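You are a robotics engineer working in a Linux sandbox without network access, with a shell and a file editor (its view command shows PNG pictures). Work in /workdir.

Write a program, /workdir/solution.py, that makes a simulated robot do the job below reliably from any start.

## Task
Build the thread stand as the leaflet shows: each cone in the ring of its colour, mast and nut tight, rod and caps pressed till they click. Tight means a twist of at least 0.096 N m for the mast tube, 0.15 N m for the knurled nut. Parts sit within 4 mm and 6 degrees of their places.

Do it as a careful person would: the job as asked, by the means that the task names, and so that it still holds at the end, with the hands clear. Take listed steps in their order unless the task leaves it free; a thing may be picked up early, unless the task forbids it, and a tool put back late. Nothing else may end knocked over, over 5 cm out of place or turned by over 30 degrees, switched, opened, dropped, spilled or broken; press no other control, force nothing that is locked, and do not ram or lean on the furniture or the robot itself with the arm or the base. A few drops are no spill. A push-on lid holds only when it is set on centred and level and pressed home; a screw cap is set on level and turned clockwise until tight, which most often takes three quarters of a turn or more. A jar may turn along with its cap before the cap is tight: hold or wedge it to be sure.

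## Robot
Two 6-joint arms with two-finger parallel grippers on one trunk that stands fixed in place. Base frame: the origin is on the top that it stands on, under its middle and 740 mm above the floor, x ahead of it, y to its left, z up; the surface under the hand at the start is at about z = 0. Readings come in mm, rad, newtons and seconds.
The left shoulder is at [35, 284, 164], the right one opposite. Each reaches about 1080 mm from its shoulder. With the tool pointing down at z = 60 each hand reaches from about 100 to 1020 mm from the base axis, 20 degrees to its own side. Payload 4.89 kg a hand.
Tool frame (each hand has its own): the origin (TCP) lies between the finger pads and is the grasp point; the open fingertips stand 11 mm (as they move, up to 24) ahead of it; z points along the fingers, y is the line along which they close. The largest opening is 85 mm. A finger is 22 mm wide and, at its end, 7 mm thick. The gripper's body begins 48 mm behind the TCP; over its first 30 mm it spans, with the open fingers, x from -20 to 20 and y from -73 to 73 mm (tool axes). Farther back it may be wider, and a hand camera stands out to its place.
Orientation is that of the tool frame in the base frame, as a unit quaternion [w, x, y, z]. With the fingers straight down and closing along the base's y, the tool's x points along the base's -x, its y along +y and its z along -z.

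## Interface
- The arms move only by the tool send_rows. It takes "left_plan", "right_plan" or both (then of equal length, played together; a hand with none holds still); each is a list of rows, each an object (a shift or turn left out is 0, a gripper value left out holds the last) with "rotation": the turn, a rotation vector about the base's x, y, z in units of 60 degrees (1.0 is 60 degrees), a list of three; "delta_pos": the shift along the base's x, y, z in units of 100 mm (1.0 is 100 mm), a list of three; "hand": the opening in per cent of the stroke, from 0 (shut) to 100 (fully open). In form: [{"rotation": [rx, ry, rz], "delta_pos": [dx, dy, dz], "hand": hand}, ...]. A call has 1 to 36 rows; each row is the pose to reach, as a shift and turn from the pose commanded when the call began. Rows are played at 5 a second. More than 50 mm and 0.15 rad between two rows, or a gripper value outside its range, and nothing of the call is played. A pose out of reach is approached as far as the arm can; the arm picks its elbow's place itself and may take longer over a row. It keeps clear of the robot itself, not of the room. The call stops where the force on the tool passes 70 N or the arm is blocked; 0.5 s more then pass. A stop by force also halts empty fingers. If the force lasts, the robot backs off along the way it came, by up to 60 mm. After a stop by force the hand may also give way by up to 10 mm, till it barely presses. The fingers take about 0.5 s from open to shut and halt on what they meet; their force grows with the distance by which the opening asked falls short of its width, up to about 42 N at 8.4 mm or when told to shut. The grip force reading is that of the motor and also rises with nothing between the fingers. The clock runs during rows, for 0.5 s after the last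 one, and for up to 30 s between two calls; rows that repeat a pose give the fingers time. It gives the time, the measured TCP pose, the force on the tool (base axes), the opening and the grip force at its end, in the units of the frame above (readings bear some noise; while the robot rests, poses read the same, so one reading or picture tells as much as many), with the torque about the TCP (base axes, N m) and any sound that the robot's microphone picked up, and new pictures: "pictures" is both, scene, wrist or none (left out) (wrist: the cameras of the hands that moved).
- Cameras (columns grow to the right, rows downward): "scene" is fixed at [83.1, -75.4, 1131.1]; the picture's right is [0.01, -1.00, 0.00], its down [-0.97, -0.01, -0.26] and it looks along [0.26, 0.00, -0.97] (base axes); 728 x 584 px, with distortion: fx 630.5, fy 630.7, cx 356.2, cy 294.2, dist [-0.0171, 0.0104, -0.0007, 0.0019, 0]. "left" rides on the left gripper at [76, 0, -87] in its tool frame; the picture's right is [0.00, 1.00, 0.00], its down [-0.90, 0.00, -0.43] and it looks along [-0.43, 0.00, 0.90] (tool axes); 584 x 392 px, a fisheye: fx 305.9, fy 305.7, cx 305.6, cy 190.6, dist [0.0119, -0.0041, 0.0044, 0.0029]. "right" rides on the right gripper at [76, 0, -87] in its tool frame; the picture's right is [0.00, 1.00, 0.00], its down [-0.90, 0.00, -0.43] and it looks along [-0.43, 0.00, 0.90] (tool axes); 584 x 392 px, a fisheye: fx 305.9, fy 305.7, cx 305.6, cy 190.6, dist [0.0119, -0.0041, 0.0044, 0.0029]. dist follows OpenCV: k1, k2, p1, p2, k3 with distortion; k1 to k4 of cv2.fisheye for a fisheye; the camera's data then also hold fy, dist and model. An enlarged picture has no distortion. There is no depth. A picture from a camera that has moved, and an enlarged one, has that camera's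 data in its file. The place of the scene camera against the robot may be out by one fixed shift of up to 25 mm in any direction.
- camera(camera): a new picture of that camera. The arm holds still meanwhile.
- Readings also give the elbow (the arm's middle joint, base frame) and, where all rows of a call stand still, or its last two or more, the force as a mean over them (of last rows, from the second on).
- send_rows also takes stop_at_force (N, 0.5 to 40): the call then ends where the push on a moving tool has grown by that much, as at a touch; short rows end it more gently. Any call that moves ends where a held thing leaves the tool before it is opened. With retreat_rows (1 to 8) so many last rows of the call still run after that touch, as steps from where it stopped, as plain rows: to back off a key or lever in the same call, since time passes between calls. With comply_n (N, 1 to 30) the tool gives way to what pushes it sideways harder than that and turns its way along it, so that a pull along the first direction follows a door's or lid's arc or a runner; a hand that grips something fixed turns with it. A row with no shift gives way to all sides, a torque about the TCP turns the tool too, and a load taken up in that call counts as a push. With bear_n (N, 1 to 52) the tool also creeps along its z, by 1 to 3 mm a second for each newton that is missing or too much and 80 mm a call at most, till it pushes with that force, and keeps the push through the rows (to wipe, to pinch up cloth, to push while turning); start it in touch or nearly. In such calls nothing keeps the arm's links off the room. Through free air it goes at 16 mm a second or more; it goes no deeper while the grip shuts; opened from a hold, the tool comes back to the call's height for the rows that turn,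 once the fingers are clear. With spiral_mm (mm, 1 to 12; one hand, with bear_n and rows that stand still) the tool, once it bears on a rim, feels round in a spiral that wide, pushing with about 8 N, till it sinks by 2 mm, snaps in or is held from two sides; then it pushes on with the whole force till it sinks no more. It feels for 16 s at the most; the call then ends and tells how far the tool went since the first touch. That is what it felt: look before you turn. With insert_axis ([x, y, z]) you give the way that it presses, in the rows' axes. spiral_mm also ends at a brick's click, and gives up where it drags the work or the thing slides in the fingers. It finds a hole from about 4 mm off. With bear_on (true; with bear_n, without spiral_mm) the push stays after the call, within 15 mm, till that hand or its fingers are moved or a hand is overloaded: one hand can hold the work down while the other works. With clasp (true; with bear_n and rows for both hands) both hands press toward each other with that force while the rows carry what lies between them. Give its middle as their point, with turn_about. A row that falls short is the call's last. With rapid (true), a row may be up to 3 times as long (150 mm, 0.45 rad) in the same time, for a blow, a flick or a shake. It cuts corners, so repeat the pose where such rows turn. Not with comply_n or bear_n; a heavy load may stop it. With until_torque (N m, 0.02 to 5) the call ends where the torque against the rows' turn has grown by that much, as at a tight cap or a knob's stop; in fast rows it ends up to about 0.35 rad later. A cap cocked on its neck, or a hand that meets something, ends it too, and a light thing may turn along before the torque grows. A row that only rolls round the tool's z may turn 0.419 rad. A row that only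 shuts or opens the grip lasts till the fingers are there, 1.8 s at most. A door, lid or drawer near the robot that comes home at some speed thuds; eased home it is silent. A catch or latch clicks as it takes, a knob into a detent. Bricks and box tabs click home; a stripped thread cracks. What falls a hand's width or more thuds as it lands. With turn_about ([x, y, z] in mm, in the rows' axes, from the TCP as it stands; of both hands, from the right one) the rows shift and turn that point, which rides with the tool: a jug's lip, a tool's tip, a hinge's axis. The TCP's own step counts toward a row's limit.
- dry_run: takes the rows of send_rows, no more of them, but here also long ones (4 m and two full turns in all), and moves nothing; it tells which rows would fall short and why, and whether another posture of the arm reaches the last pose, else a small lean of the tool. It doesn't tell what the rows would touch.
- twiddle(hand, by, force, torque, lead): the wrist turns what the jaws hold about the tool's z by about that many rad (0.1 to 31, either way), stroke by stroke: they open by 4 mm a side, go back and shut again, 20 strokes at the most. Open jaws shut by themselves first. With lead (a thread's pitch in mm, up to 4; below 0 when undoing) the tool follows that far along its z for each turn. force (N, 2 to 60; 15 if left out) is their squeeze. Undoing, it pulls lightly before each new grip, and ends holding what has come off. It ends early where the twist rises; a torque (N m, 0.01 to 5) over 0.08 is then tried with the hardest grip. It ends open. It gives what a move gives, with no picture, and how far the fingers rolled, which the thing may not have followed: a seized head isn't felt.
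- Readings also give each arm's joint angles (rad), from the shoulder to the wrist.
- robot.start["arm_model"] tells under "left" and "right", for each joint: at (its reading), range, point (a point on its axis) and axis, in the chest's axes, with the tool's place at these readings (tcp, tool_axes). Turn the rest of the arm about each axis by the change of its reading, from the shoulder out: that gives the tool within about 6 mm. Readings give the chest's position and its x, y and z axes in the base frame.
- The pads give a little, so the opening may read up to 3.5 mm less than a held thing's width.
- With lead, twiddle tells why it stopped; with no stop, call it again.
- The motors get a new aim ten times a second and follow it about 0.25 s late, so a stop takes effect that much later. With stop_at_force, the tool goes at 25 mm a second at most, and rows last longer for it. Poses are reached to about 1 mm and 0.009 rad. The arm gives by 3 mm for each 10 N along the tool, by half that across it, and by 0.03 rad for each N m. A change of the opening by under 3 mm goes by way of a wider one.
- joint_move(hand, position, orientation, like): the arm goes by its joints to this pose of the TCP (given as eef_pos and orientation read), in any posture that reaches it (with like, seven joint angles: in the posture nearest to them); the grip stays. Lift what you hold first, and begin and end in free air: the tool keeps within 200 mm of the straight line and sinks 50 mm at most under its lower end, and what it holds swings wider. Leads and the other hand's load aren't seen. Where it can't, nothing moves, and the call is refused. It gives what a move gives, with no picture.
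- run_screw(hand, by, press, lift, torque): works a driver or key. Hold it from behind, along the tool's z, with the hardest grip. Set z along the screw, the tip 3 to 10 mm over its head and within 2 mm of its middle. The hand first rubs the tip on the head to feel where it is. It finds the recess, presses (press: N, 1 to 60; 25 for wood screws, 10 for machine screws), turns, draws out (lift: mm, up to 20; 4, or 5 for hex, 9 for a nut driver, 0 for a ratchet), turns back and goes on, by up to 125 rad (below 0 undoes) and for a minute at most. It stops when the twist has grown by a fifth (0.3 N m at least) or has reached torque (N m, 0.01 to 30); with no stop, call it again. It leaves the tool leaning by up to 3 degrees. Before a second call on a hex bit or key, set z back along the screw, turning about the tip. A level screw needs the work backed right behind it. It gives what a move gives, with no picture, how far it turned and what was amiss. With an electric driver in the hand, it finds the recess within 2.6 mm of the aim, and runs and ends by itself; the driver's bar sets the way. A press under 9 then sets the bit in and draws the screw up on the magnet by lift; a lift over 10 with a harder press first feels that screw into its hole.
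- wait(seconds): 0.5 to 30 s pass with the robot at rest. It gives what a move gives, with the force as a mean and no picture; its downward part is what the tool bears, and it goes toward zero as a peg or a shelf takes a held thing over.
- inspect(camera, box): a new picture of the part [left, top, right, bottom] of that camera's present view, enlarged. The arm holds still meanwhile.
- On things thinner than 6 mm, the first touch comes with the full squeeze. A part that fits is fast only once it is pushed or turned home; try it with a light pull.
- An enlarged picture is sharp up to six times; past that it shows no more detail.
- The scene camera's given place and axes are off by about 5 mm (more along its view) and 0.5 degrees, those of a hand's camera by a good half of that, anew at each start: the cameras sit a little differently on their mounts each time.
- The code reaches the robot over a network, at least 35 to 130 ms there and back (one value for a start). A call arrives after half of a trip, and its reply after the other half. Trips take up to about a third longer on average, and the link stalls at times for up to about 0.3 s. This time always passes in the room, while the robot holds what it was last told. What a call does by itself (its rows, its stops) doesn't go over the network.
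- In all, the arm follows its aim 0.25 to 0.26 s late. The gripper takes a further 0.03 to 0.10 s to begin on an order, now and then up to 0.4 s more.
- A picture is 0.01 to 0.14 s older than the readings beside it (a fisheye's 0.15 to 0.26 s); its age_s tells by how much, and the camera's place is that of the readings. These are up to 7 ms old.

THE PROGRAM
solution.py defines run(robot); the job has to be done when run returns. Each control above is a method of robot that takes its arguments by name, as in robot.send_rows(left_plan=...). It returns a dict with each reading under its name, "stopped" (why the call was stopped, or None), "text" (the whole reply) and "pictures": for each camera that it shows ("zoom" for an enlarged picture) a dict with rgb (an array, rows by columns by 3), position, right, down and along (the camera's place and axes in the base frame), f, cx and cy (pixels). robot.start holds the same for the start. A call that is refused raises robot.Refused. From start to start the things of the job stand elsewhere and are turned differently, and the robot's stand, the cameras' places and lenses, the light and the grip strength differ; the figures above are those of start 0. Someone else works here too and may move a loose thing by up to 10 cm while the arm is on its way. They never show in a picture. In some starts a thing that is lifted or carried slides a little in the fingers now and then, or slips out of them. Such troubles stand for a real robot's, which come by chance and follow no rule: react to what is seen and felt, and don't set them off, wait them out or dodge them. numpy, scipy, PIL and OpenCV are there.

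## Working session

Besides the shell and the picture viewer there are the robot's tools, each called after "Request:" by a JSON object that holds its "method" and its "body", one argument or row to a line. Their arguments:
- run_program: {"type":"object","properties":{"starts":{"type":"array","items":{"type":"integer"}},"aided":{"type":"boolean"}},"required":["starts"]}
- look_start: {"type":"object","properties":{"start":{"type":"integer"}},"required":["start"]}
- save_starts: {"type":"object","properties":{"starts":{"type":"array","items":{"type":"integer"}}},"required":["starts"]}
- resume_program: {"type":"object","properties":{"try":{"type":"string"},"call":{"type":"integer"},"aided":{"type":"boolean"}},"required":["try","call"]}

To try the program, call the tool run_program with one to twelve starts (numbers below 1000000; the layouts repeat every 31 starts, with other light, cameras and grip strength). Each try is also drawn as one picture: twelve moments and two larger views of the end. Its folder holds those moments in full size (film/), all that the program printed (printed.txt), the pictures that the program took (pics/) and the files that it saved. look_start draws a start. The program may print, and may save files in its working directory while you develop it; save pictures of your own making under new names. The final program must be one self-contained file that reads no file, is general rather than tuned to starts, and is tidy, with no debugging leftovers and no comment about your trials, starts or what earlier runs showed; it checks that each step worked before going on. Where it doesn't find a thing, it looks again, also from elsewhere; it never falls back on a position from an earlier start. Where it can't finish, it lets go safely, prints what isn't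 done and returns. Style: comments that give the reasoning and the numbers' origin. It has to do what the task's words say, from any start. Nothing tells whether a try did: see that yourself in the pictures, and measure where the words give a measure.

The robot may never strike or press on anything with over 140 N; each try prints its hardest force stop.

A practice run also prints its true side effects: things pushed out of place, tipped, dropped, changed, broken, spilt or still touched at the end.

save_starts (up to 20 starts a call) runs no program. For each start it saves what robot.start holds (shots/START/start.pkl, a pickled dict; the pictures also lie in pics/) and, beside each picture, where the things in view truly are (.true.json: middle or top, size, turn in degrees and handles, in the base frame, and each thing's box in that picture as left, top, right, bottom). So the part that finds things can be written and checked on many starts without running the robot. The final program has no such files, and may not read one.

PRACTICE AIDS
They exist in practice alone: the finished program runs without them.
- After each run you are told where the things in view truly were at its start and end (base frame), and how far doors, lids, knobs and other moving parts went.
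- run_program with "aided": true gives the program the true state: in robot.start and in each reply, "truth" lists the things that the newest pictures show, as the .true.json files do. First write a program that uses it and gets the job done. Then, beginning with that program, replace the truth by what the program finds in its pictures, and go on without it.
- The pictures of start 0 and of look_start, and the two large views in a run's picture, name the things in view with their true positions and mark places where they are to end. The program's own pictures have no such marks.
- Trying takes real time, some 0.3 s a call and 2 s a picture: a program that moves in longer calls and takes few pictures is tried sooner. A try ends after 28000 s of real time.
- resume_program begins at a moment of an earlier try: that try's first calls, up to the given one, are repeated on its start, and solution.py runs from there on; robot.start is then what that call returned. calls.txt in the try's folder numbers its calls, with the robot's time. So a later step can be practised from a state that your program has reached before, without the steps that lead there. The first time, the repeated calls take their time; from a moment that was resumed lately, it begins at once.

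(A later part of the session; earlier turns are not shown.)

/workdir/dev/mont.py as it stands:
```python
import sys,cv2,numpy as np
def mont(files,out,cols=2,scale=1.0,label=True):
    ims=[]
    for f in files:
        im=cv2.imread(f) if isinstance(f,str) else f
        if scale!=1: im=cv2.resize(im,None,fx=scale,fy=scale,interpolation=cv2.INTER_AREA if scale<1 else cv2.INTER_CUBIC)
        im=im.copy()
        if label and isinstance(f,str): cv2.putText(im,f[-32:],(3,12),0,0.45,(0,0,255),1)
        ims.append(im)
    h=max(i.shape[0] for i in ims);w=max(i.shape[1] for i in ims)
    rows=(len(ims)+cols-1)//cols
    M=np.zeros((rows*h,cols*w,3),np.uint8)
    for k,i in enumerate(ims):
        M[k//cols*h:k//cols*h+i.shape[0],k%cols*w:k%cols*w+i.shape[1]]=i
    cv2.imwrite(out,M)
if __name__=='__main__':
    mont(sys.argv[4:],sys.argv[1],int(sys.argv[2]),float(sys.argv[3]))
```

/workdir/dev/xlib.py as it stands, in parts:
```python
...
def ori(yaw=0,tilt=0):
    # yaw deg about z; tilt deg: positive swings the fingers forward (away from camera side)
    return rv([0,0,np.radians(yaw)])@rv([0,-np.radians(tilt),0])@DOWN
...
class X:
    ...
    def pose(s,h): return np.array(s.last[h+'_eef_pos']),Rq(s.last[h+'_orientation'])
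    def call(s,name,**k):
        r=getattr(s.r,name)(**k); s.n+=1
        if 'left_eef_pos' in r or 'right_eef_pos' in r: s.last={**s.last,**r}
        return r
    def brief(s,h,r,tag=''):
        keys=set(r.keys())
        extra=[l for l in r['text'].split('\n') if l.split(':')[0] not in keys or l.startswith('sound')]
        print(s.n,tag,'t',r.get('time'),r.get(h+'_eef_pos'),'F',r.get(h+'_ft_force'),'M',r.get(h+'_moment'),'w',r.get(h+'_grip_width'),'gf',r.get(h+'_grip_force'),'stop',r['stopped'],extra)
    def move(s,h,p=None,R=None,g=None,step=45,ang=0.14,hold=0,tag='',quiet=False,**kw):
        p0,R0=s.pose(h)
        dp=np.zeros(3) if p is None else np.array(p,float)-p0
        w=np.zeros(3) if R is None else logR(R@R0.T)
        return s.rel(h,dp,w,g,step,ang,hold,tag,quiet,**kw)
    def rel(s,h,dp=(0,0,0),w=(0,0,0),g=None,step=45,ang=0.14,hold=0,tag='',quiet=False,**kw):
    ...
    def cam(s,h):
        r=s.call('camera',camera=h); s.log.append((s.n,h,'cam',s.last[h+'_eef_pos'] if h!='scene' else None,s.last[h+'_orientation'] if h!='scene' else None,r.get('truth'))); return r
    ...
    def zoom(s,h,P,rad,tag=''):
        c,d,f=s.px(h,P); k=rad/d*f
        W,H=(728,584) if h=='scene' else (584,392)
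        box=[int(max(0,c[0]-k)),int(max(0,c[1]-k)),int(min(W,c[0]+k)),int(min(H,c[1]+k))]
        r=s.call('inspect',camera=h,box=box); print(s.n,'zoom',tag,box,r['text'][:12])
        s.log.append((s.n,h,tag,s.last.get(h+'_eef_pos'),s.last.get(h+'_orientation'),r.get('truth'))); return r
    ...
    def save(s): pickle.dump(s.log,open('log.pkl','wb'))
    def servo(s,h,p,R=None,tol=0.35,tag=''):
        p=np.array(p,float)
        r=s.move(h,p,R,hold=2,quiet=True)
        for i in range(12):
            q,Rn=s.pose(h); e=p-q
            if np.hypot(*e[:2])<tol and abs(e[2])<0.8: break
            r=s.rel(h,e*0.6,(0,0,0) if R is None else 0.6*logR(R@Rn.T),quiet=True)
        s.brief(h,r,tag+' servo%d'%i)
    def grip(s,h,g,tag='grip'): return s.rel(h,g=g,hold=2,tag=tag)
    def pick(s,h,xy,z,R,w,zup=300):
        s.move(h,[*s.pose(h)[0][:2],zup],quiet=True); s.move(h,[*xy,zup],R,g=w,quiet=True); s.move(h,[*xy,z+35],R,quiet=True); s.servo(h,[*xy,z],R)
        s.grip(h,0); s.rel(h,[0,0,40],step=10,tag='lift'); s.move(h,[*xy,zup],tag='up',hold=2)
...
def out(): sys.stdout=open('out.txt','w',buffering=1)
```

```bash
cd /workdir; cat runs/006_start0/out.txt; python3 dev/mont.py v/a.png 4 0.66 $(ls runs/006_start0/pics/*.png | tail -n +4)
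```

```text
1  t 2.0 [398.6, 449.6, 330.2] F [0.1, 0.5, -0.7] M [-0.03, 0.03, 0.0] w 85.1 gf 0.0 stop None []
17  servo11 t 16.1 [468.0, -466.3, 155.5] F [-0.6, 0.0, 0.4] M [0.0, -0.03, -0.04] w 45.5 gf 0.0 stop None []
18 grip t 17.6 [467.8, -466.2, 155.9] F [0.0, 0.3, 0.5] M [0.03, 0.05, -0.02] w 18.2 gf 41.9 stop None []
19 lift t 19.0 [467.1, -466.1, 195.5] F [0.4, 0.4, -1.0] M [0.02, -0.03, -0.04] w 18.2 gf 41.5 stop None []
20 up t 20.6 [467.5, -465.0, 328.1] F [0.5, 0.9, -1.0] M [-0.01, -0.02, -0.02] w 18.2 gf 41.8 stop None []
21 zoom held [168, 72, 441, 346] 1.82 times; 
22  t 23.4 [370.5, -70.4, 332.1] F [-0.5, 0.2, -1.0] M [0.04, -0.02, -0.01] w 18.2 gf 41.9 stop None []
34  servo11 t 33.8 [368.5, -70.3, 181.4] F [-0.3, 0.3, -0.1] M [-0.01, -0.02, 0.0] w 18.2 gf 42.0 stop None []
35 zoom hover [273, 117, 335, 180] 7.12 times; 
36 down t 37.1 [368.1, -70.3, 169.1] F [-2.5, 1.0, 0.6] M [-0.03, 0.09, -0.01] w 18.2 gf 41.5 stop stopped in row 14 (right hand): the force on the tool changed by as much as was asked; the commanded pose now lies on the row's line, as far along as the tool got []
37 zoom hover [272, 121, 337, 187] 7.12 times; 
38 tw t 64.3 [367.2, -70.0, 167.7] F [-0.6, 0.5, 0.0] M [0.01, -0.01, 0.01] w 28.3 gf 0.0 stop None []
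39 zoom hover [272, 122, 338, 188] 7.12 times; 
40 tw t 91.3 [366.6, -69.7, 167.3] F [-0.1, -0.7, 0.3] M [0.04, 0.0, -0.04] w 28.3 gf 0.1 stop None []
41 zoom hover [273, 123, 339, 188] 7.12 times; 
42 tw t 118.5 [366.2, -69.9, 166.1] F [0.2, -0.5, -0.1] M [-0.01, 0.01, 0.02] w 28.3 gf 0.0 stop None []
43 zoom hover [272, 122, 338, 188] 7.12 times; 
44 tw t 152.6 [367.0, -69.9, 165.2] F [0.0, 0.0, -0.2] M [0.02, 0.0, 0.01] w 28.3 gf 0.0 stop the twist at the wrist rose to the torque asked for []
45 zoom hover [271, 121, 338, 187] 7.12 times; 
46 grip t 154.0 [366.9, -69.9, 165.2] F [-0.2, 0.3, -0.6] M [0.03, 0.01, 0.01] w 50.5 gf 0.0 stop None []
47  t 155.4 [366.3, -70.2, 314.3] F [0.2, -0.2, 0.4] M [-0.01, 0.02, -0.03] w 50.5 gf 0.1 stop None []
49  t 157.6 [399.2, -400.1, 330.4] F [-0.1, -0.3, -0.9] M [0.01, 0.0, -0.03] w 50.5 gf 0.2 stop None []
65  servo11 t 171.8 [383.2, 423.2, 21.5] F [0.3, 0.3, -0.1] M [-0.02, -0.02, 0.01] w 80.5 gf 0.1 stop None []
66 grip t 173.2 [383.2, 422.7, 21.3] F [-0.2, 0.1, 0.3] M [0.02, 0.01, -0.04] w 55.1 gf 41.9 stop None []
67 lift t 174.6 [383.1, 422.8, 61.6] F [0.7, -0.2, 0.0] M [0.0, -0.02, -0.01] w 55.1 gf 41.6 stop None []
68 up t 176.3 [383.4, 423.0, 219.1] F [-0.7, 0.4, 0.3] M [-0.01, -0.01, 0.01] w 55.1 gf 42.1 stop None []
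69 zoom held [209, 153, 401, 346] 2.69 times; 
70  t 179.1 [413.4, -20.3, 219.4] F [-0.4, -1.2, -0.3] M [-0.01, 0.01, 0.02] w 55.1 gf 41.8 stop None []
83  servo11 t 189.6 [416.3, -22.1, 167.4] F [0.0, 0.5, 0.2] M [-0.01, -0.03, -0.03] w 55.1 gf 41.9 stop None []
84 zoom hover [211, 150, 401, 340] 2.73 times; 
85 down t 196.6 [416.5, -22.5, 108.1] F [-0.4, -0.1, 0.5] M [0.04, 0.0, -0.02] w 55.1 gf 41.9 stop stopped in row 32 (left hand): the force on the tool changed by as much as was asked; the commanded pose now lies on the row's line, as far along as the tool got []
87 grip t 198.0 [417.0, -22.5, 108.2] F [0.5, 0.2, 0.8] M [0.03, -0.03, 0.03] w 66.2 gf 0.2 stop None []
88  t 199.6 [417.0, -22.5, 108.1] F [-0.2, 0.4, -0.5] M [-0.01, 0.01, -0.01] w 66.2 gf 0.1 stop None []
89  t 200.8 [415.3, -20.2, 223.2] F [0.5, -0.1, -0.2] M [0.01, -0.03, -0.01] w 66.2 gf 0.0 stop None []
```

View /workdir/v/a.png

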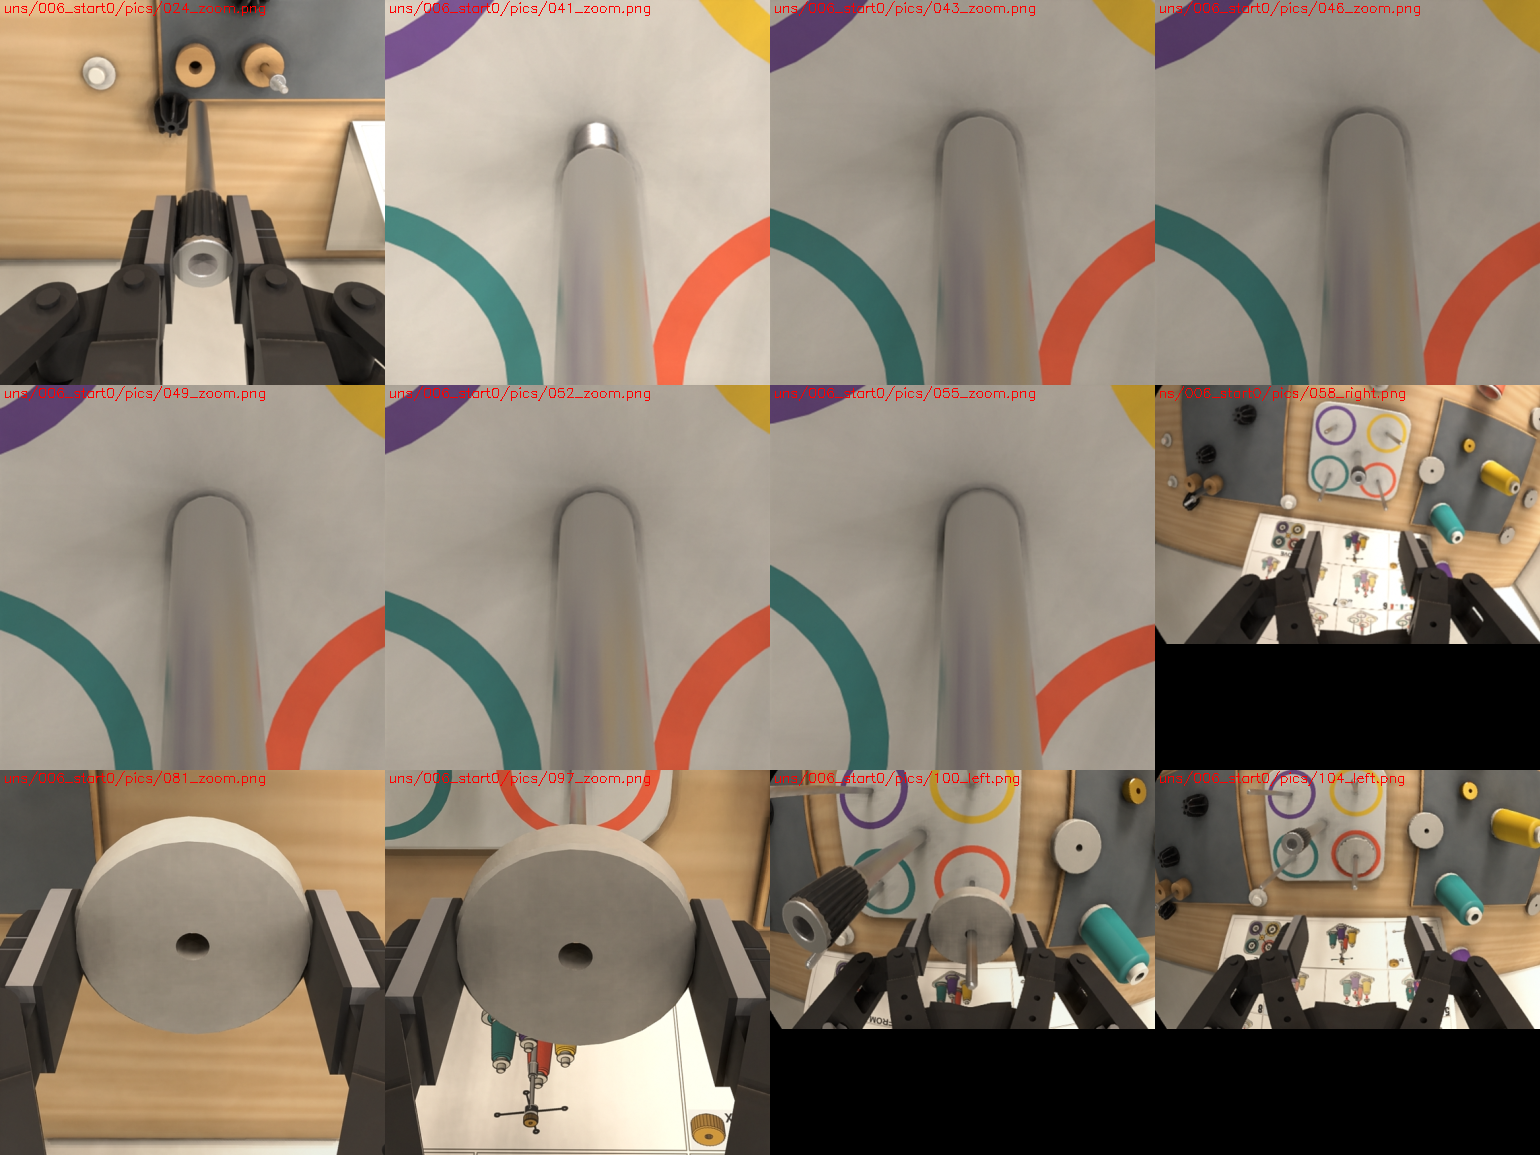

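```bash
cd /workdir; python3 - <<'E'
s=open('dev/xlib.py').read()
a=s.index("    def servo"); b=s.index("    def grip")
s=s[:a]+'''    def servo(s,h,p,R=None,tol=0.25,tag=''):
        p=np.array(p,float)
        r=s.move(h,p,R,hold=2,quiet=True); es=[]
        for i in range(6):
            q,Rn=s.pose(h); e=p-q; es.append(e.round(1).tolist())
            if np.hypot(*e[:2])<tol and abs(e[2])<0.6 and i: break
            e=e*(0.8 if i else 0)
            rows=[{'delta_pos':list((e+[0,0,3])/100)}]+[{'delta_pos':list(e/100)}]*2
            r=s.call('send_rows',**{h+'_plan':rows})
        s.brief(h,r,tag+' servo '+str(es))
'''+s[b:]
s=s.replace("'stop',r['stopped'],extra)","'stop',str(r['stopped'])[:150],extra,{k:v for k,v in r.items() if not k.startswith(('left','right','chest')) and k not in ('text','time','stopped','truth','pictures')})")
open('dev/xlib.py','w').write(s)
E
cat > dev/x4.py <<'E'
def run(robot):
    out(); x=X(robot); R=ori(0)
    BL=np.array([367.45,-69.7]);BR=np.array([368.2,-70.3]); o=np.array([48.2,47.8])
    def park(h): x.move(h,[*x.pose(h)[0][:2],330],quiet=True); x.move(h,[400,450 if h=='left' else -450,330],R,quiet=True)
    def press(h,n,d=1.5):
        for i in range(n):
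            r=x.rel(h,[0,0,-d],hold=2,tag='press')
            if r[h+'_ft_force'][2]>25: break
    park('left'); h='right'; S=BR+o
    x.pick(h,[396.5,-411.2],46,R,65,230); p,_=x.pose(h); x.zoom(h,p-[0,0,15],40,'held')
    x.move(h,[*S,230],R); x.servo(h,[*S,142+38+5],R); x.rel(h,[0,0,-90],step=3,stop_at_force=4,tag='down holder'); x.cam(h)
    x.grip(h,55); x.move(h,[*S,220]); park(h)
    h='left'; S=BL+o
    x.pick(h,[347.5,234],95,R,80,290); p,_=x.pose(h); x.zoom(h,p-[0,0,25],60,'held')
    x.move(h,[*S,290],R); x.servo(h,[*S,160],R); x.rel(h,[0,0,-50],step=3,stop_at_force=4,tag='down cone'); x.cam(h)
    x.grip(h,65); x.move(h,[*S,220]); x.zoom(h,[*S,100],70);park(h)
    h='right'; S=BR+o
    x.pick(h,[225.3,-51.6],30,R,45,230); p,_=x.pose(h); x.zoom(h,p-[0,0,20],30,'held')
    x.move(h,[*S,230],R); x.servo(h,[*S,142+30+5],R); x.rel(h,[0,0,-24],step=3,stop_at_force=4,tag='down cap'); press(h,10)
    x.zoom(h,[*S,140],30)
    x.rel(h,[0,0,6]);x.grip(h,45); x.move(h,[*S,220]); x.zoom(h,[*S,130],30)
    x.pick(h,[468,-395.4],131,R,45,330); p,_=x.pose(h); x.zoom(h,p-[0,0,45],50,'held')
    x.move(h,[*BR,330],R); x.servo(h,[*BR,166+123+5],R); x.zoom(h,[*BR,170],25); x.rel(h,[0,0,-60],step=3,stop_at_force=4,tag='down rod'); press(h,12)
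    x.zoom(h,[*BR,220],60);x.rel(h,[0,0,6]);x.grip(h,45); x.move(h,[*BR,330]); x.zoom(h,[*BR,220],60)
    x.save()
E
cat dev/xlib.py dev/x4.py > solution.py
```

```text
(no output)
```

Request:
{"method": "resume_program", "body": {
  "try": "006_start0",
  "call": 89
}}

```text
start 0: the program ran to its end; ended at 369 s after 131 calls; force stops 0; side effects: none; picture: runs/007_start0/film.png
truly, at the start (base frame, mm): thread stand base middle [367.0, -70.0, 71.0], turned -90.0 degrees; felt pad middle [509.0, 397.0, 6.0], turned 0.0 degrees; cone holder middle [524.0, -491.0, 24.0], turned -10.0 degrees; thread cone middle [134.0, 179.0, 23.0], turned 58.0 degrees; felt pad middle [374.0, 84.0, 14.0], turned -16.0 degrees; cone holder middle [156.0, -302.0, 19.0], turned 66.0 degrees; thread cone middle [472.0, 142.0, 58.0], turned 77.0 degrees; felt pad middle [383.0, 423.0, 6.0], turned -98.0 degrees; cone holder middle [395.0, -410.0, 27.0], turned -31.0 degrees; thread cone middle [347.0, 234.0, 58.0], turned 60.0 degrees; felt pad middle [176.0, 349.0, 6.0], turned -121.0 degrees; cone holder middle [308.0, -303.0, 27.0], turned 83.0 degrees; thread cone middle [647.0, 213.0, 50.0], turned 88.0 degrees; thread guide middle [135.0, -163.0, 8.0], turned -74.0 degrees; spool cap middle [223.0, -51.0, 9.0], turned -23.0 degrees; spool cap middle [480.0, -572.0, 9.0], turned 60.0 degrees
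truly, at the end (base frame, mm): thread stand base middle [367.0, -70.0, 71.0], turned -90.0 degrees; felt pad middle [509.0, 397.0, 6.0], turned 0.0 degrees; cone holder middle [524.0, -491.0, 24.0], turned -10.0 degrees; thread cone middle [134.0, 179.0, 23.0], turned 58.0 degrees; felt pad middle [374.0, 84.0, 14.0], turned -16.0 degrees; cone holder middle [156.0, -302.0, 19.0], turned 66.0 degrees; thread cone middle [472.0, 142.0, 58.0], turned 77.0 degrees; felt pad middle [415.0, -22.0, 22.0], turned -101.0 degrees; thread cone middle [415.0, -22.0, 78.0], turned 60.0 degrees; felt pad middle [176.0, 349.0, 6.0], turned -121.0 degrees; cone holder middle [308.0, -303.0, 27.0], turned 83.0 degrees; thread cone middle [647.0, 213.0, 50.0], turned 88.0 degrees; thread guide middle [135.0, -163.0, 8.0], turned -74.0 degrees; spool cap middle [415.0, -22.0, 138.0], turned -22.0 degrees; spool cap middle [480.0, -572.0, 9.0], turned 60.0 degrees; spool cap middle [495.0, -203.0, 14.0], turned -28.0 degrees
```

```bash
cd /workdir; D=$(ls -d runs/* | tail -1); sed 's/stop None \[\] {}//; s/the force on the tool changed.*line/FORCE/' $D/out.txt; python3 dev/mont.py v/a.png 4 0.66 $(ls $D/pics/*.png | tail -n 12)
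```

```text
10  servo [[-0.4, 0.2, -0.2], [0.6, 0.4, -0.4], [0.6, 0.3, 0.0], [-1.2, 0.0, 1.0], [-0.2, -0.1, 0.1]] t 214.4 [396.7, -411.1, 45.9] F [0.6, -0.5, -0.1] M [0.01, 0.03, 0.01] w 65.7 gf 0.0 
11 grip t 216.1 [396.8, -411.2, 46.0] F [-0.1, 0.3, 0.4] M [-0.01, -0.01, 0.03] w 38.5 gf 41.5 
12 lift t 217.4 [396.5, -412.0, 86.4] F [-0.6, -0.1, 0.1] M [-0.03, 0.01, -0.01] w 38.5 gf 41.8 
13 up t 219.2 [398.0, -410.0, 230.0] F [1.3, -0.4, 0.0] M [0.0, -0.02, -0.02] w 38.5 gf 41.7 
14 zoom held [209, 153, 401, 346] 2.69 times; 
15  t 221.8 [413.5, -23.4, 231.4] F [-0.6, 0.4, 0.1] M [0.01, 0.02, -0.01] w 38.5 gf 41.9 
20  servo [[-0.7, -0.8, 0.8], [-1.4, -0.7, 1.7], [-0.2, -0.2, 0.4], [0.1, 0.6, -0.4], [0.1, 0.1, 0.0]] t 227.9 [416.3, -22.6, 185.0] F [-0.8, 0.2, -1.2] M [-0.02, -0.01, 0.01] w 38.5 gf 41.7 
21 down holder t 234.4 [416.1, -22.4, 93.8] F [0.0, -0.4, 0.4] M [0.04, -0.02, -0.03] w 38.5 gf 41.3 
23 grip t 235.9 [416.1, -22.4, 93.9] F [-0.4, 0.7, 0.6] M [0.01, 0.02, 0.01] w 55.1 gf 0.1 
24  t 237.1 [416.8, -22.9, 221.7] F [-0.5, 0.3, 0.1] M [-0.01, 0.01, 0.03] w 55.1 gf 0.1 
36  servo [[-0.2, -1.2, -0.3], [-0.2, -1.4, 0.6], [0.8, -0.1, 0.4], [-0.6, -0.6, 1.1], [0.5, 0.4, 0.6], [0.5, -0.5, 0.3]] t 252.7 [346.8, 233.6, 95.1] F [0.0, -0.2, -0.6] M [-0.04, -0.03, -0.02] w 79.9 gf 0.1 
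37 grip t 254.2 [346.8, 233.4, 95.8] F [-1.1, -0.9, 3.2] M [0.08, 0.02, 0.03] w 45.9 gf 41.4 
38 lift t 255.6 [348.0, 234.2, 135.4] F [0.1, 0.4, -1.2] M [0.02, 0.02, -0.01] w 45.9 gf 41.8 
39 up t 257.3 [348.5, 233.4, 286.3] F [-0.2, 0.4, -0.6] M [0.03, 0.01, -0.01] w 45.9 gf 41.9 
40 zoom held [169, 100, 441, 371] 1.76 times; 
41  t 259.2 [413.6, -21.5, 294.9] F [0.2, 0.1, -0.6] M [0.03, 0.0, 0.0] w 45.9 gf 42.0 
48  servo [[0.5, 0.7, 1.2], [-0.1, 0.2, 1.2], [-0.1, -0.8, 0.9], [-0.2, 0.4, -0.1], [-0.2, -0.5, -0.2], [-0.2, 0.6, 0.1]] t 267.8 [415.8, -22.5, 160.1] F [-0.4, -0.3, -1.1] M [-0.01, 0.0, 0.0] w 45.9 gf 41.7 
49 down cone t 271.8 [415.9, -21.6, 115.9] F [0.1, -0.1, -0.1] M [0.02, -0.03, 0.01] w 45.9 gf 41.4 stop stopped in row 17 (left hand): FORCE, as far along as the tool got"}
51 grip t 273.2 [415.9, -21.7, 115.9] F [-0.3, -0.6, 0.2] M [0.0, 0.0, -0.02] w 65.0 gf 0.0 
52  t 274.4 [414.9, -21.2, 220.5] F [-0.2, 0.1, 0.5] M [-0.01, 0.0, 0.01] w 65.0 gf 0.0 
53 zoom  [208, 65, 402, 258] 2.75 times; 
65  servo [[-0.4, 0.1, 0.5], [-0.4, 0.0, -0.8], [-0.4, 0.3, 0.2], [-0.3, 0.2, 0.1], [0.0, -0.9, 0.0], [-0.4, 0.3, 0.2]] t 291.8 [224.7, -51.6, 30.7] F [-0.6, 0.7, -0.9] M [0.01, -0.02, 0.01] w 45.2 gf 0.1 
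66 grip t 293.2 [224.7, -51.6, 30.8] F [0.4, -0.5, -0.1] M [0.0, 0.0, 0.02] w 17.4 gf 42.3 
67 lift t 294.6 [224.9, -51.3, 69.7] F [-0.4, 0.1, 0.5] M [0.0, 0.01, -0.01] w 17.4 gf 41.9 
68 up t 296.3 [225.6, -51.9, 231.6] F [-0.5, -0.3, 0.5] M [0.01, 0.0, 0.03] w 17.4 gf 42.0 
69 zoom held [235, 173, 375, 313] 3.88 times; 
70  t 298.1 [416.2, -23.3, 231.1] F [-0.3, 0.0, 0.0] M [0.0, -0.01, 0.01] w 17.4 gf 42.2 
77  servo [[-0.4, -0.1, 1.7], [0.0, -0.5, 1.6], [-0.2, -0.7, 0.5], [-0.2, 0.4, 0.5], [0.8, 0.5, 0.0], [-0.1, -0.7, -0.3]] t 306.5 [416.6, -22.8, 176.1] F [-0.3, -1.1, 0.2] M [-0.04, 0.02, 0.01] w 17.4 gf 41.5 
78 down cap t 308.5 [416.7, -21.9, 160.5] F [-0.6, -1.2, 2.5] M [-0.04, 0.06, 0.01] w 17.4 gf 41.3 stop stopped in row 7 (right hand): FORCE, as far along as the tool got"}
79 press t 309.7 [416.8, -21.8, 160.4] F [-1.5, -0.5, 5.5] M [0.02, -0.03, -0.01] w 17.4 gf 41.5 
80 press t 310.8 [416.9, -21.8, 160.3] F [-1.4, -1.3, 7.7] M [-0.01, 0.03, -0.01] w 17.4 gf 41.9 
81 press t 312.0 [416.9, -21.7, 160.3] F [-1.8, -1.0, 9.6] M [-0.03, 0.05, -0.02] w 17.4 gf 42.2 
82 press t 313.2 [416.7, -22.1, 159.3] F [-3.4, -3.6, 13.8] M [-0.11, 0.15, -0.02] w 17.4 gf 42.2 stop None [] {'heard': 'snap'}
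83 press t 314.3 [416.7, -22.1, 159.3] F [-3.1, -2.7, 16.7] M [-0.05, 0.2, 0.0] w 17.4 gf 41.9 
84 press t 315.5 [416.8, -22.1, 159.2] F [-4.5, -4.5, 18.8] M [-0.08, 0.18, 0.02] w 17.4 gf 41.7 
85 press t 316.7 [416.8, -22.1, 159.2] F [-2.1, -3.8, 23.1] M [-0.08, 0.12, -0.04] w 17.4 gf 42.2 
86 press t 317.9 [416.9, -22.1, 159.1] F [-2.8, -4.2, 26.1] M [-0.1, 0.15, -0.02] w 17.4 gf 41.7 
87 zoom  [233, 172, 374, 313] 3.85 times; 
88  t 318.7 [416.9, -22.1, 159.0] F [1.3, -2.5, 11.5] M [0.05, 0.09, -0.06] w 17.4 gf 41.5 
89 grip t 320.5 [417.0, -22.1, 159.0] F [0.2, -0.4, -1.5] M [0.04, 0.0, 0.02] w 45.3 gf 0.0 
90  t 321.4 [415.8, -22.5, 216.0] F [0.5, 0.2, 0.6] M [0.04, 0.0, -0.01] w 45.3 gf 0.0 
91 zoom  [256, 132, 353, 229] 5.90 times; 
101  servo [[-0.7, -0.7, 0.1], [-0.7, -0.6, -0.1], [0.4, 0.5, 0.0], [0.5, 0.4, 0.4], [-0.3, 0.2, 0.4], [-0.5, 0.2, -0.6]] t 334.8 [467.4, -395.8, 130.9] F [-0.1, -0.3, 0.1] M [0.0, 0.01, 0.0] w 45.3 gf 0.0 
102 grip t 336.2 [467.4, -395.8, 131.0] F [0.1, 0.7, 1.0] M [0.01, -0.01, -0.01] w 5.6 gf 39.9 
103 lift t 337.6 [468.1, -394.4, 171.1] F [0.3, -0.1, 0.2] M [-0.01, -0.05, -0.01] w 5.6 gf 38.9 
104 up t 339.3 [469.4, -396.5, 330.5] F [-0.5, -0.5, -0.4] M [-0.01, -0.02, 0.01] w 5.6 gf 38.8 
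105 zoom held [205, 113, 405, 314] 2.66 times; 
106  t 341.7 [365.8, -67.9, 330.3] F [0.2, -0.9, 0.6] M [0.01, 0.0, -0.03] w 5.6 gf 39.4 
113  servo [[-0.3, 0.2, 0.4], [-1.3, 1.3, 0.6], [-0.3, 0.5, 0.1], [0.1, 0.6, -0.1], [0.1, 0.7, -0.4], [-0.5, -0.3, 0.1]] t 349.9 [367.5, -70.0, 294.2] F [0.4, 0.3, -0.4] M [0.01, -0.01, -0.03] w 5.6 gf 39.0 
114 zoom  [270, 126, 338, 194] 7.12 times; 
115 down rod t 352.8 [367.2, -70.1, 264.8] F [0.5, 0.2, -2.3] M [-0.02, -0.05, -0.03] w 5.6 gf 40.0 stop stopped in row 11 (right hand): FORCE, as far along as the tool got"}
116 press t 354.0 [367.4, -70.1, 264.8] F [0.6, -0.7, 2.0] M [0.01, 0.02, 0.01] w 5.6 gf 39.5 
117 press t 355.1 [367.5, -70.0, 264.8] F [-0.6, 0.3, 3.7] M [-0.08, 0.06, 0.0] w 5.6 gf 38.6 
118 press t 356.3 [367.7, -69.7, 264.8] F [-1.3, -1.6, 8.2] M [-0.07, 0.08, 0.0] w 5.6 gf 40.1 
119 press t 357.5 [367.9, -69.5, 264.9] F [-1.9, -1.6, 12.1] M [-0.09, 0.13, 0.0] w 5.6 gf 40.0 
120 press t 358.6 [367.9, -69.5, 264.9] F [-2.9, -1.4, 14.0] M [-0.1, 0.12, 0.03] w 5.6 gf 39.4 
121 press t 359.8 [367.9, -69.5, 264.8] F [-3.1, -1.9, 19.5] M [-0.1, 0.14, -0.01] w 5.6 gf 39.5 
122 press t 361.0 [368.0, -69.5, 264.8] F [-3.4, -2.7, 21.8] M [-0.1, 0.18, 0.03] w 5.6 gf 39.4 
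123 press t 362.2 [368.1, -69.7, 263.9] F [-3.7, -1.5, 22.8] M [-0.13, 0.09, 0.0] w 5.6 gf 39.8 
124 press t 363.3 [368.1, -69.6, 261.9] F [-2.6, -2.7, 22.4] M [-0.1, 0.07, 0.0] w 5.6 gf 39.6 
125 press t 364.5 [368.0, -69.7, 260.9] F [-1.5, -2.3, 24.8] M [-0.17, 0.04, 0.03] w 5.6 gf 39.0 
126 press t 365.7 [368.0, -69.6, 260.9] F [-1.4, -2.3, 28.9] M [-0.16, 0.06, 0.04] w 5.6 gf 39.0 
127 zoom  [180, 94, 427, 341] 2.05 times; 
128  t 366.5 [367.9, -70.2, 261.0] F [0.6, 0.8, 13.7] M [-0.04, -0.06, -0.01] w 5.6 gf 39.5 
129 grip t 368.3 [367.9, -70.2, 261.0] F [1.0, 0.1, 0.1] M [0.03, -0.02, -0.01] w 44.4 gf 0.0 
130  t 369.3 [367.5, -69.3, 324.2] F [-0.6, 0.3, -0.2] M [0.0, 0.02, 0.01] w 44.4 gf 0.0 
131 zoom  [214, 81, 392, 259] 3.05 times; 
```

View /workdir/v/a.png

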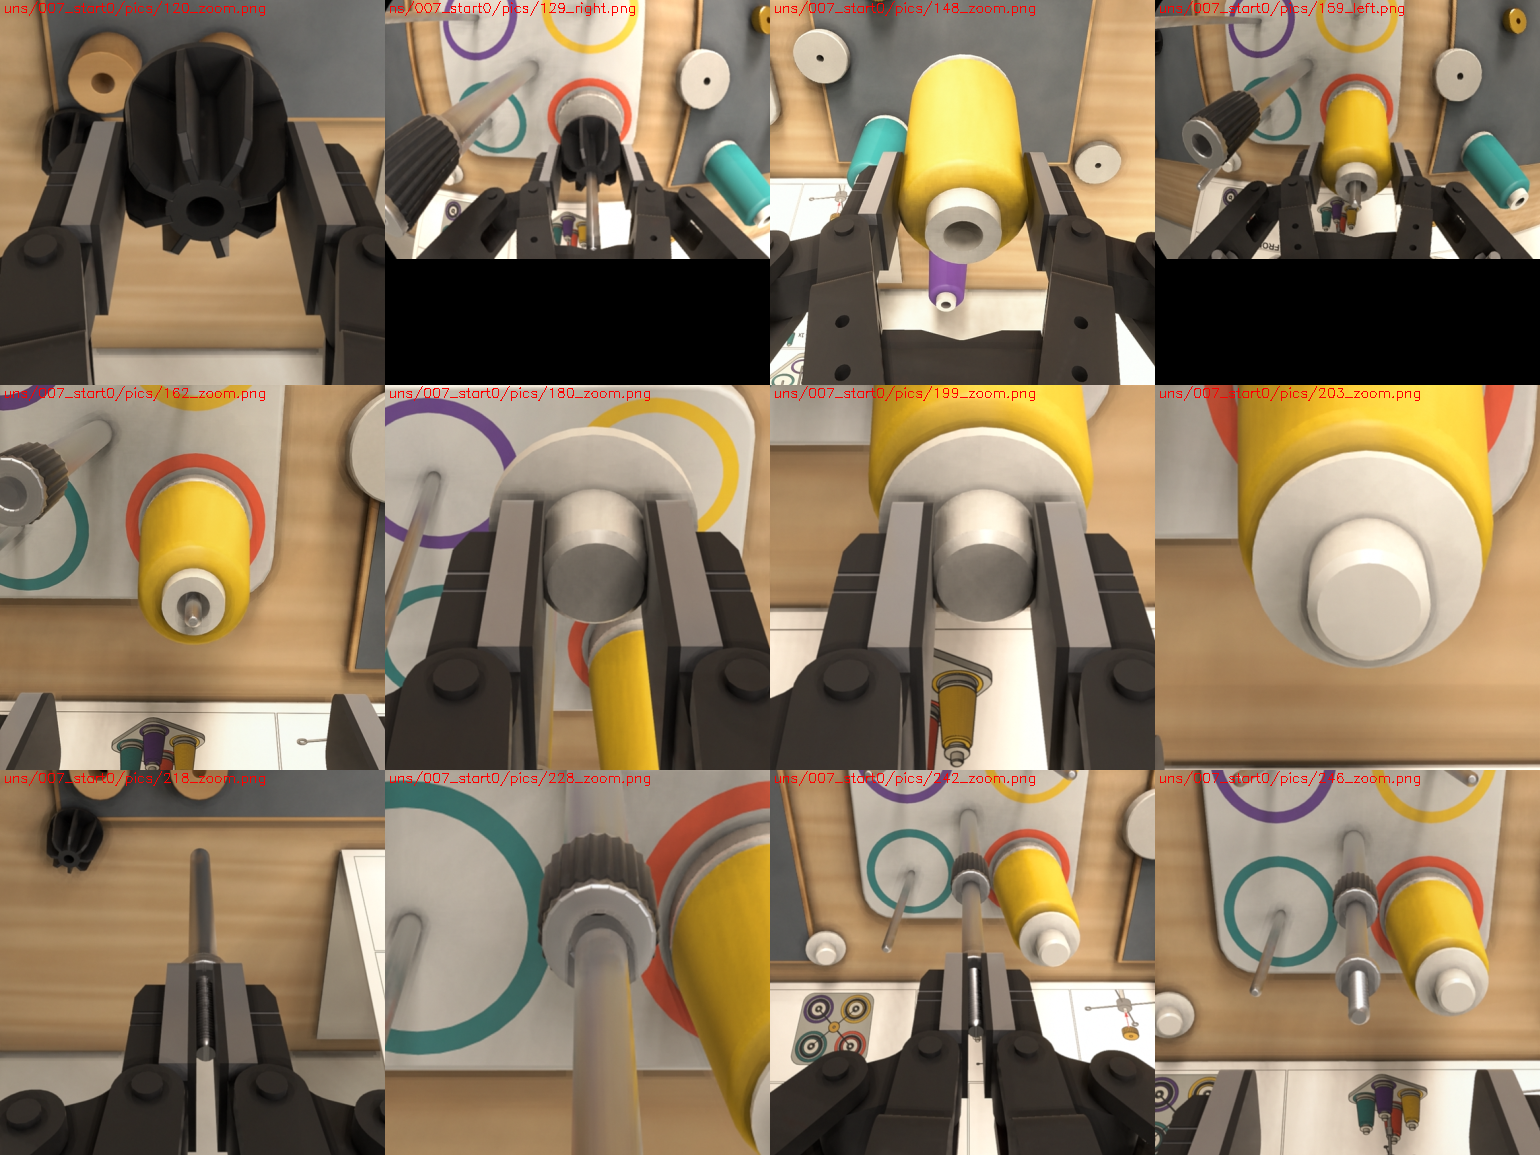

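```bash
cd /workdir; D=$(ls -d runs/* | tail -1); grep -E "down (rod|cone|cap)" $D/out.txt | cut -c 250-; cat > dev/x5.py <<'E'
def run(robot):
    out(); x=X(robot); R=ori(0)
    BL=np.array([367.45,-69.7]);BR=np.array([368.2,-70.3]); o=np.array([48.2,47.8])
    def park(h): x.move(h,[*x.pose(h)[0][:2],350],quiet=True); x.move(h,[400,450 if h=='left' else -450,350],R,quiet=True)
    def tr(r): print([(t['name'],t['centre'],t['yaw']) for t in r['truth'] if t['name'].split()[-1] in ('guide','base','nut','rod','tube')])
    h='right'; x.move(h,[300,-200,350]); G=ori(-74+180)
    x.pick(h,[136.2,-163.6],26,G,45,330); p,_=x.pose(h); x.zoom(h,p-[0,0,15],80,'held')
    x.move(h,[*BR,330],ori(90)); x.servo(h,[*BR,264+26+5],ori(90)); x.rel(h,[0,0,-40],step=3,stop_at_force=4,tag='down guide'); x.zoom(h,[*BR,250],30)
    x.grip(h,40); x.move(h,[*BR,350]); tr(x.cam(h)); park(h)
    h='left'
    x.pick(h,[303.2,151],35,R,50,330); p,_=x.pose(h); x.zoom(h,p-[0,0,15],30,'held')
    x.move(h,[*BL,330],R); x.servo(h,[*BL,264+27+5],R); x.rel(h,[0,0,-20],step=2,stop_at_force=4,tag='down nut'); x.zoom(h,[*BL,260],30)
    for i in range(16):
        r=x.call('twiddle',hand=h,by=3.14,force=20,torque=0.19,lead=1.0); x.brief(h,r,'tw')
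        if i%2 or r['stopped']: tr(x.zoom(h,[*BL,260],30))
        if r['stopped']: break
    x.grip(h,45); x.move(h,[*BL,350]); tr(x.cam(h))
    x.save()
E
cat dev/xlib.py dev/x5.py > solution.py
```

```text
g as t [] {'stopped in row 17 (left hand)': "the force on the tool changed by as much as was asked; the commanded pose now lies on the row's line, as far along as the tool got"}
 as t [] {'stopped in row 7 (right hand)': "the force on the tool changed by as much as was asked; the commanded pose now lies on the row's line, as far along as the tool got"}
ng as  [] {'heard': 'snap', 'stopped in row 11 (right hand)': "the force on the tool changed by as much as was asked; the commanded pose now lies on the row's line, as far along as the tool got"}
```

Request:
{"method": "resume_program", "body": {
  "try": "007_start0",
  "call": 219,
  "aided": true
}}

```text
start 0: the program ran to its end; ended at 705 s after 71 calls; force stops 0; side effects: none; picture: runs/008_start0/film.png
truly, at the start (base frame, mm): thread stand base middle [367.0, -70.0, 71.0], turned -90.0 degrees; felt pad middle [509.0, 397.0, 6.0], turned 0.0 degrees; cone holder middle [524.0, -491.0, 24.0], turned -10.0 degrees; thread cone middle [134.0, 179.0, 23.0], turned 58.0 degrees; felt pad middle [374.0, 84.0, 14.0], turned -16.0 degrees; cone holder middle [156.0, -302.0, 19.0], turned 66.0 degrees; thread cone middle [472.0, 142.0, 58.0], turned 77.0 degrees; felt pad middle [383.0, 423.0, 6.0], turned -98.0 degrees; cone holder middle [395.0, -410.0, 27.0], turned -31.0 degrees; thread cone middle [347.0, 234.0, 58.0], turned 60.0 degrees; felt pad middle [176.0, 349.0, 6.0], turned -121.0 degrees; cone holder middle [308.0, -303.0, 27.0], turned 83.0 degrees; thread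 cone middle [647.0, 213.0, 50.0], turned 88.0 degrees; thread guide middle [135.0, -163.0, 8.0], turned -74.0 degrees; spool cap middle [223.0, -51.0, 9.0], turned -23.0 degrees; spool cap middle [480.0, -572.0, 9.0], turned 60.0 degrees
truly, at the end (base frame, mm): thread stand base middle [367.0, -70.0, 71.0], turned -90.0 degrees; felt pad middle [509.0, 397.0, 6.0], turned 0.0 degrees; cone holder middle [524.0, -491.0, 24.0], turned -10.0 degrees; thread cone middle [134.0, 179.0, 23.0], turned 58.0 degrees; felt pad middle [374.0, 84.0, 14.0], turned -16.0 degrees; cone holder middle [156.0, -302.0, 19.0], turned 66.0 degrees; thread cone middle [472.0, 142.0, 58.0], turned 77.0 degrees; felt pad middle [415.0, -22.0, 22.0], turned -101.0 degrees; thread cone middle [415.0, -22.0, 78.0], turned 60.0 degrees; felt pad middle [176.0, 349.0, 6.0], turned -121.0 degrees; cone holder middle [308.0, -303.0, 27.0], turned 83.0 degrees; thread cone middle [647.0, 213.0, 50.0], turned 88.0 degrees; thread guide middle [367.0, -70.0, 245.0], turned -95.0 degrees; spool cap middle [415.0, -22.0, 138.0], turned -22.0 degrees; spool cap middle [480.0, -572.0, 9.0], turned 60.0 degrees; spool cap middle [495.0, -203.0, 14.0], turned -28.0 degrees
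```

```bash
cd /workdir; tail -3 runs/007_start0/calls.txt; D=$(ls -d runs/* | tail -1); sed 's/stop None \[\] {}//; s/the force on the tool changed[^{}]*line/FORCE/g' $D/out.txt; python3 dev/mont.py v/a.png 4 0.66 $(ls $D/pics/*.png | tail -n 12)
```

```text
218 368.3 s send_rows
219 369.3 s send_rows
220 369.4 s inspect
1  t 370.6 [299.0, -198.0, 349.1] F [-0.5, 0.5, -0.4] M [-0.02, 0.03, -0.01] w 44.8 gf 0.0 
10  servo [[-0.7, -0.1, -0.6], [0.6, 1.0, -0.5], [-0.1, 0.4, 0.0], [-0.2, -0.2, 0.0], [0.0, -0.4, 0.7], [0.1, 0.0, -0.2]] t 384.1 [136.1, -163.6, 26.2] F [-0.2, -0.7, -0.5] M [-0.01, -0.01, -0.01] w 44.8 gf 0.1 
11 grip t 385.5 [136.2, -163.6, 26.2] F [0.7, 0.1, -0.4] M [0.05, -0.03, -0.02] w 26.0 gf 41.4 
12 lift t 386.9 [136.4, -164.1, 66.2] F [0.7, 0.2, 0.1] M [-0.01, 0.0, -0.01] w 26.0 gf 41.4 
13 up t 389.0 [134.4, -161.7, 331.8] F [-0.5, 0.0, 0.5] M [0.01, 0.04, 0.01] w 26.0 gf 40.4 
14 zoom held [113, 57, 497, 392] 1.10 times; 
15  t 391.0 [371.1, -73.1, 328.3] F [-0.7, 0.2, -0.6] M [-0.03, 0.0, 0.02] w 26.0 gf 41.3 
18  servo [[0.8, 0.3, 0.5], [0.8, -0.9, -0.4], [0.1, 0.0, 0.4]] t 394.5 [368.1, -70.3, 294.6] F [-0.1, 0.4, 0.2] M [0.03, -0.01, 0.0] w 26.0 gf 40.6 
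19 down guide t 397.7 [367.6, -70.8, 262.9] F [-0.8, 0.2, -0.6] M [-0.02, -0.01, 0.01] w 26.0 gf 41.1 stop stopped in row 13 (right hand): FORCE, as far along as  [] {'stopped in row 13 (right hand)': "FORCE, as far along as the tool got"}
20 zoom  [231, 181, 376, 327] 3.67 times; 
21 grip t 399.1 [367.6, -70.8, 262.8] F [-0.5, -0.5, 0.0] M [0.01, 0.0, 0.0] w 40.1 gf 0.0 
22  t 400.1 [368.3, -69.0, 351.6] F [-0.8, 0.1, 0.1] M [0.01, 0.01, -0.01] w 40.1 gf 0.1 
[('thread stand base', [367.0, -70.0, 71.0], -90.0), ('thread guide', [368.0, -71.0, 245.0], -90.0)]
35  servo [[-0.8, -0.3, 0.5], [0.1, 0.3, 0.8], [0.2, -0.6, 0.5], [0.8, 0.4, 0.1], [-0.1, 0.4, 0.1], [-0.3, 0.5, -0.3]] t 416.6 [303.4, 151.5, 35.4] F [0.0, 0.3, 0.2] M [0.01, -0.01, 0.01] w 50.0 gf 0.0 
36 grip t 418.0 [303.4, 151.5, 35.4] F [-0.1, -0.1, -0.6] M [0.04, -0.01, 0.0] w 26.0 gf 41.6 
37 lift t 419.4 [302.7, 151.6, 74.6] F [0.3, 0.5, -0.7] M [-0.02, -0.03, 0.02] w 26.0 gf 41.4 
38 up t 421.5 [304.9, 152.4, 330.7] F [0.2, -0.3, -0.4] M [0.03, 0.01, -0.02] w 26.0 gf 41.2 
39 zoom held [233, 177, 377, 322] 3.73 times; 
40  t 423.4 [365.0, -72.2, 327.6] F [0.1, -1.0, 0.4] M [0.01, 0.01, 0.01] w 26.0 gf 41.9 
46  servo [[-0.4, -0.5, -0.6], [-1.2, -0.7, -1.4], [-0.2, -0.2, -0.8], [-0.2, -0.2, -0.5], [-0.2, -0.2, 0.1], [0.1, -0.2, 0.4]] t 430.4 [367.3, -69.5, 295.6] F [0.6, -0.5, -0.3] M [-0.01, 0.03, -0.01] w 26.0 gf 41.6 
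47 down nut t 432.2 [367.1, -70.0, 286.2] F [0.1, 0.1, 0.3] M [-0.03, -0.07, 0.0] w 26.0 gf 41.5 stop stopped in row 7 (left hand): FORCE, as far along as th [] {'stopped in row 7 (left hand)': "FORCE, as far along as the tool got"}
48 zoom  [239, 168, 373, 303] 4.10 times; 
49 tw t 440.4 [366.8, -70.4, 285.7] F [-0.4, -0.3, -0.3] M [0.0, 0.01, 0.0] w 38.8 gf 0.1 stop None [] {'fingers rolled': 3.142, 'strokes': 2}
50 tw t 462.6 [367.6, -69.8, 285.2] F [-0.1, -0.4, -0.6] M [-0.02, 0.0, -0.01] w 38.8 gf 0.0 stop None [] {'fingers rolled': 3.142, 'strokes': 3}
51 zoom  [237, 169, 373, 304] 4.03 times; 
[('thread stand base', [367.0, -70.0, 71.0], -90.0), ('thread guide', [368.0, -70.0, 245.0], -90.0)]
52 tw t 484.8 [367.2, -69.9, 284.8] F [-0.3, -0.5, 0.4] M [0.0, 0.02, -0.01] w 38.8 gf 0.0 stop None [] {'fingers rolled': 3.142, 'strokes': 3}
53 tw t 506.4 [366.9, -70.4, 284.9] F [-0.2, 0.2, 0.6] M [-0.01, 0.0, -0.02] w 38.8 gf 0.0 stop None [] {'fingers rolled': 3.142, 'strokes': 3}
54 zoom  [235, 167, 371, 303] 4.04 times; 
[('thread stand base', [367.0, -70.0, 71.0], -90.0), ('thread guide', [368.0, -69.0, 245.0], -90.0)]
55 tw t 528.3 [366.5, -70.3, 284.6] F [0.0, 0.1, -0.2] M [-0.01, 0.01, -0.02] w 38.8 gf 0.1 stop None [] {'fingers rolled': 3.142, 'strokes': 3}
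56 tw t 550.5 [367.2, -70.5, 284.6] F [0.2, 0.1, -0.8] M [-0.03, -0.02, -0.02] w 38.8 gf 0.0 stop None [] {'fingers rolled': 3.142, 'strokes': 3}
57 zoom  [236, 168, 372, 304] 4.03 times; 
[('thread stand base', [367.0, -70.0, 71.0], -90.0), ('thread guide', [367.0, -69.0, 245.0], -90.0)]
58 tw t 572.7 [367.4, -70.3, 284.0] F [0.0, 0.9, -0.1] M [0.0, 0.01, -0.01] w 38.8 gf 0.1 stop None [] {'fingers rolled': 3.142, 'strokes': 3}
59 tw t 594.6 [368.0, -70.0, 283.5] F [-0.5, 0.1, -0.6] M [0.0, -0.01, -0.01] w 38.8 gf 0.1 stop None [] {'fingers rolled': 3.142, 'strokes': 3}
60 zoom  [237, 171, 373, 307] 4.02 times; 
[('thread stand base', [367.0, -70.0, 71.0], -90.0), ('thread guide', [367.0, -70.0, 245.0], -90.0)]
61 tw t 617.1 [367.8, -70.1, 282.8] F [0.2, -0.4, 0.3] M [0.0, -0.02, 0.01] w 38.8 gf 0.0 stop None [] {'fingers rolled': 3.142, 'strokes': 3}
62 tw t 639.3 [367.2, -70.0, 282.2] F [-0.9, -0.2, 1.1] M [-0.01, -0.01, -0.01] w 38.8 gf 0.1 stop None [] {'fingers rolled': 3.142, 'strokes': 3}
63 zoom  [236, 171, 374, 309] 3.96 times; 
[('thread stand base', [367.0, -70.0, 71.0], -90.0), ('thread guide', [367.0, -70.0, 245.0], -90.0)]
64 tw t 661.0 [367.0, -69.9, 281.8] F [0.3, -0.1, -0.4] M [0.0, 0.01, -0.03] w 38.8 gf 0.0 stop None [] {'fingers rolled': 3.142, 'strokes': 3}
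65 tw t 682.8 [366.0, -70.0, 281.6] F [-0.4, 0.4, 0.4] M [0.04, -0.02, 0.03] w 38.8 gf 0.0 stop None [] {'fingers rolled': 3.142, 'strokes': 3}
66 zoom  [234, 169, 374, 308] 3.90 times; 
[('thread stand base', [367.0, -70.0, 71.0], -90.0), ('thread guide', [367.0, -70.0, 245.0], -90.0)]
67 tw t 703.0 [366.0, -69.8, 282.2] F [1.3, -0.1, -0.2] M [0.0, -0.01, 0.0] w 38.8 gf 0.0 stop the twist at the wrist rose to the torque asked for [] {'fingers rolled': 0.192, 'strokes': 2}
68 zoom  [238, 173, 375, 310] 3.98 times; 
[('thread stand base', [367.0, -70.0, 71.0], -90.0), ('thread guide', [367.0, -70.0, 245.0], -95.0)]
69 grip t 704.4 [366.0, -69.8, 282.2] F [-1.1, -0.3, -0.4] M [0.01, -0.01, 0.0] w 44.8 gf 0.1 
70  t 705.4 [366.8, -69.7, 350.0] F [-0.1, -0.5, -0.5] M [0.03, -0.01, 0.01] w 44.8 gf 0.0 
[('thread stand base', [367.0, -70.0, 71.0], -90.0), ('thread guide', [367.0, -70.0, 245.0], -95.0)]
```

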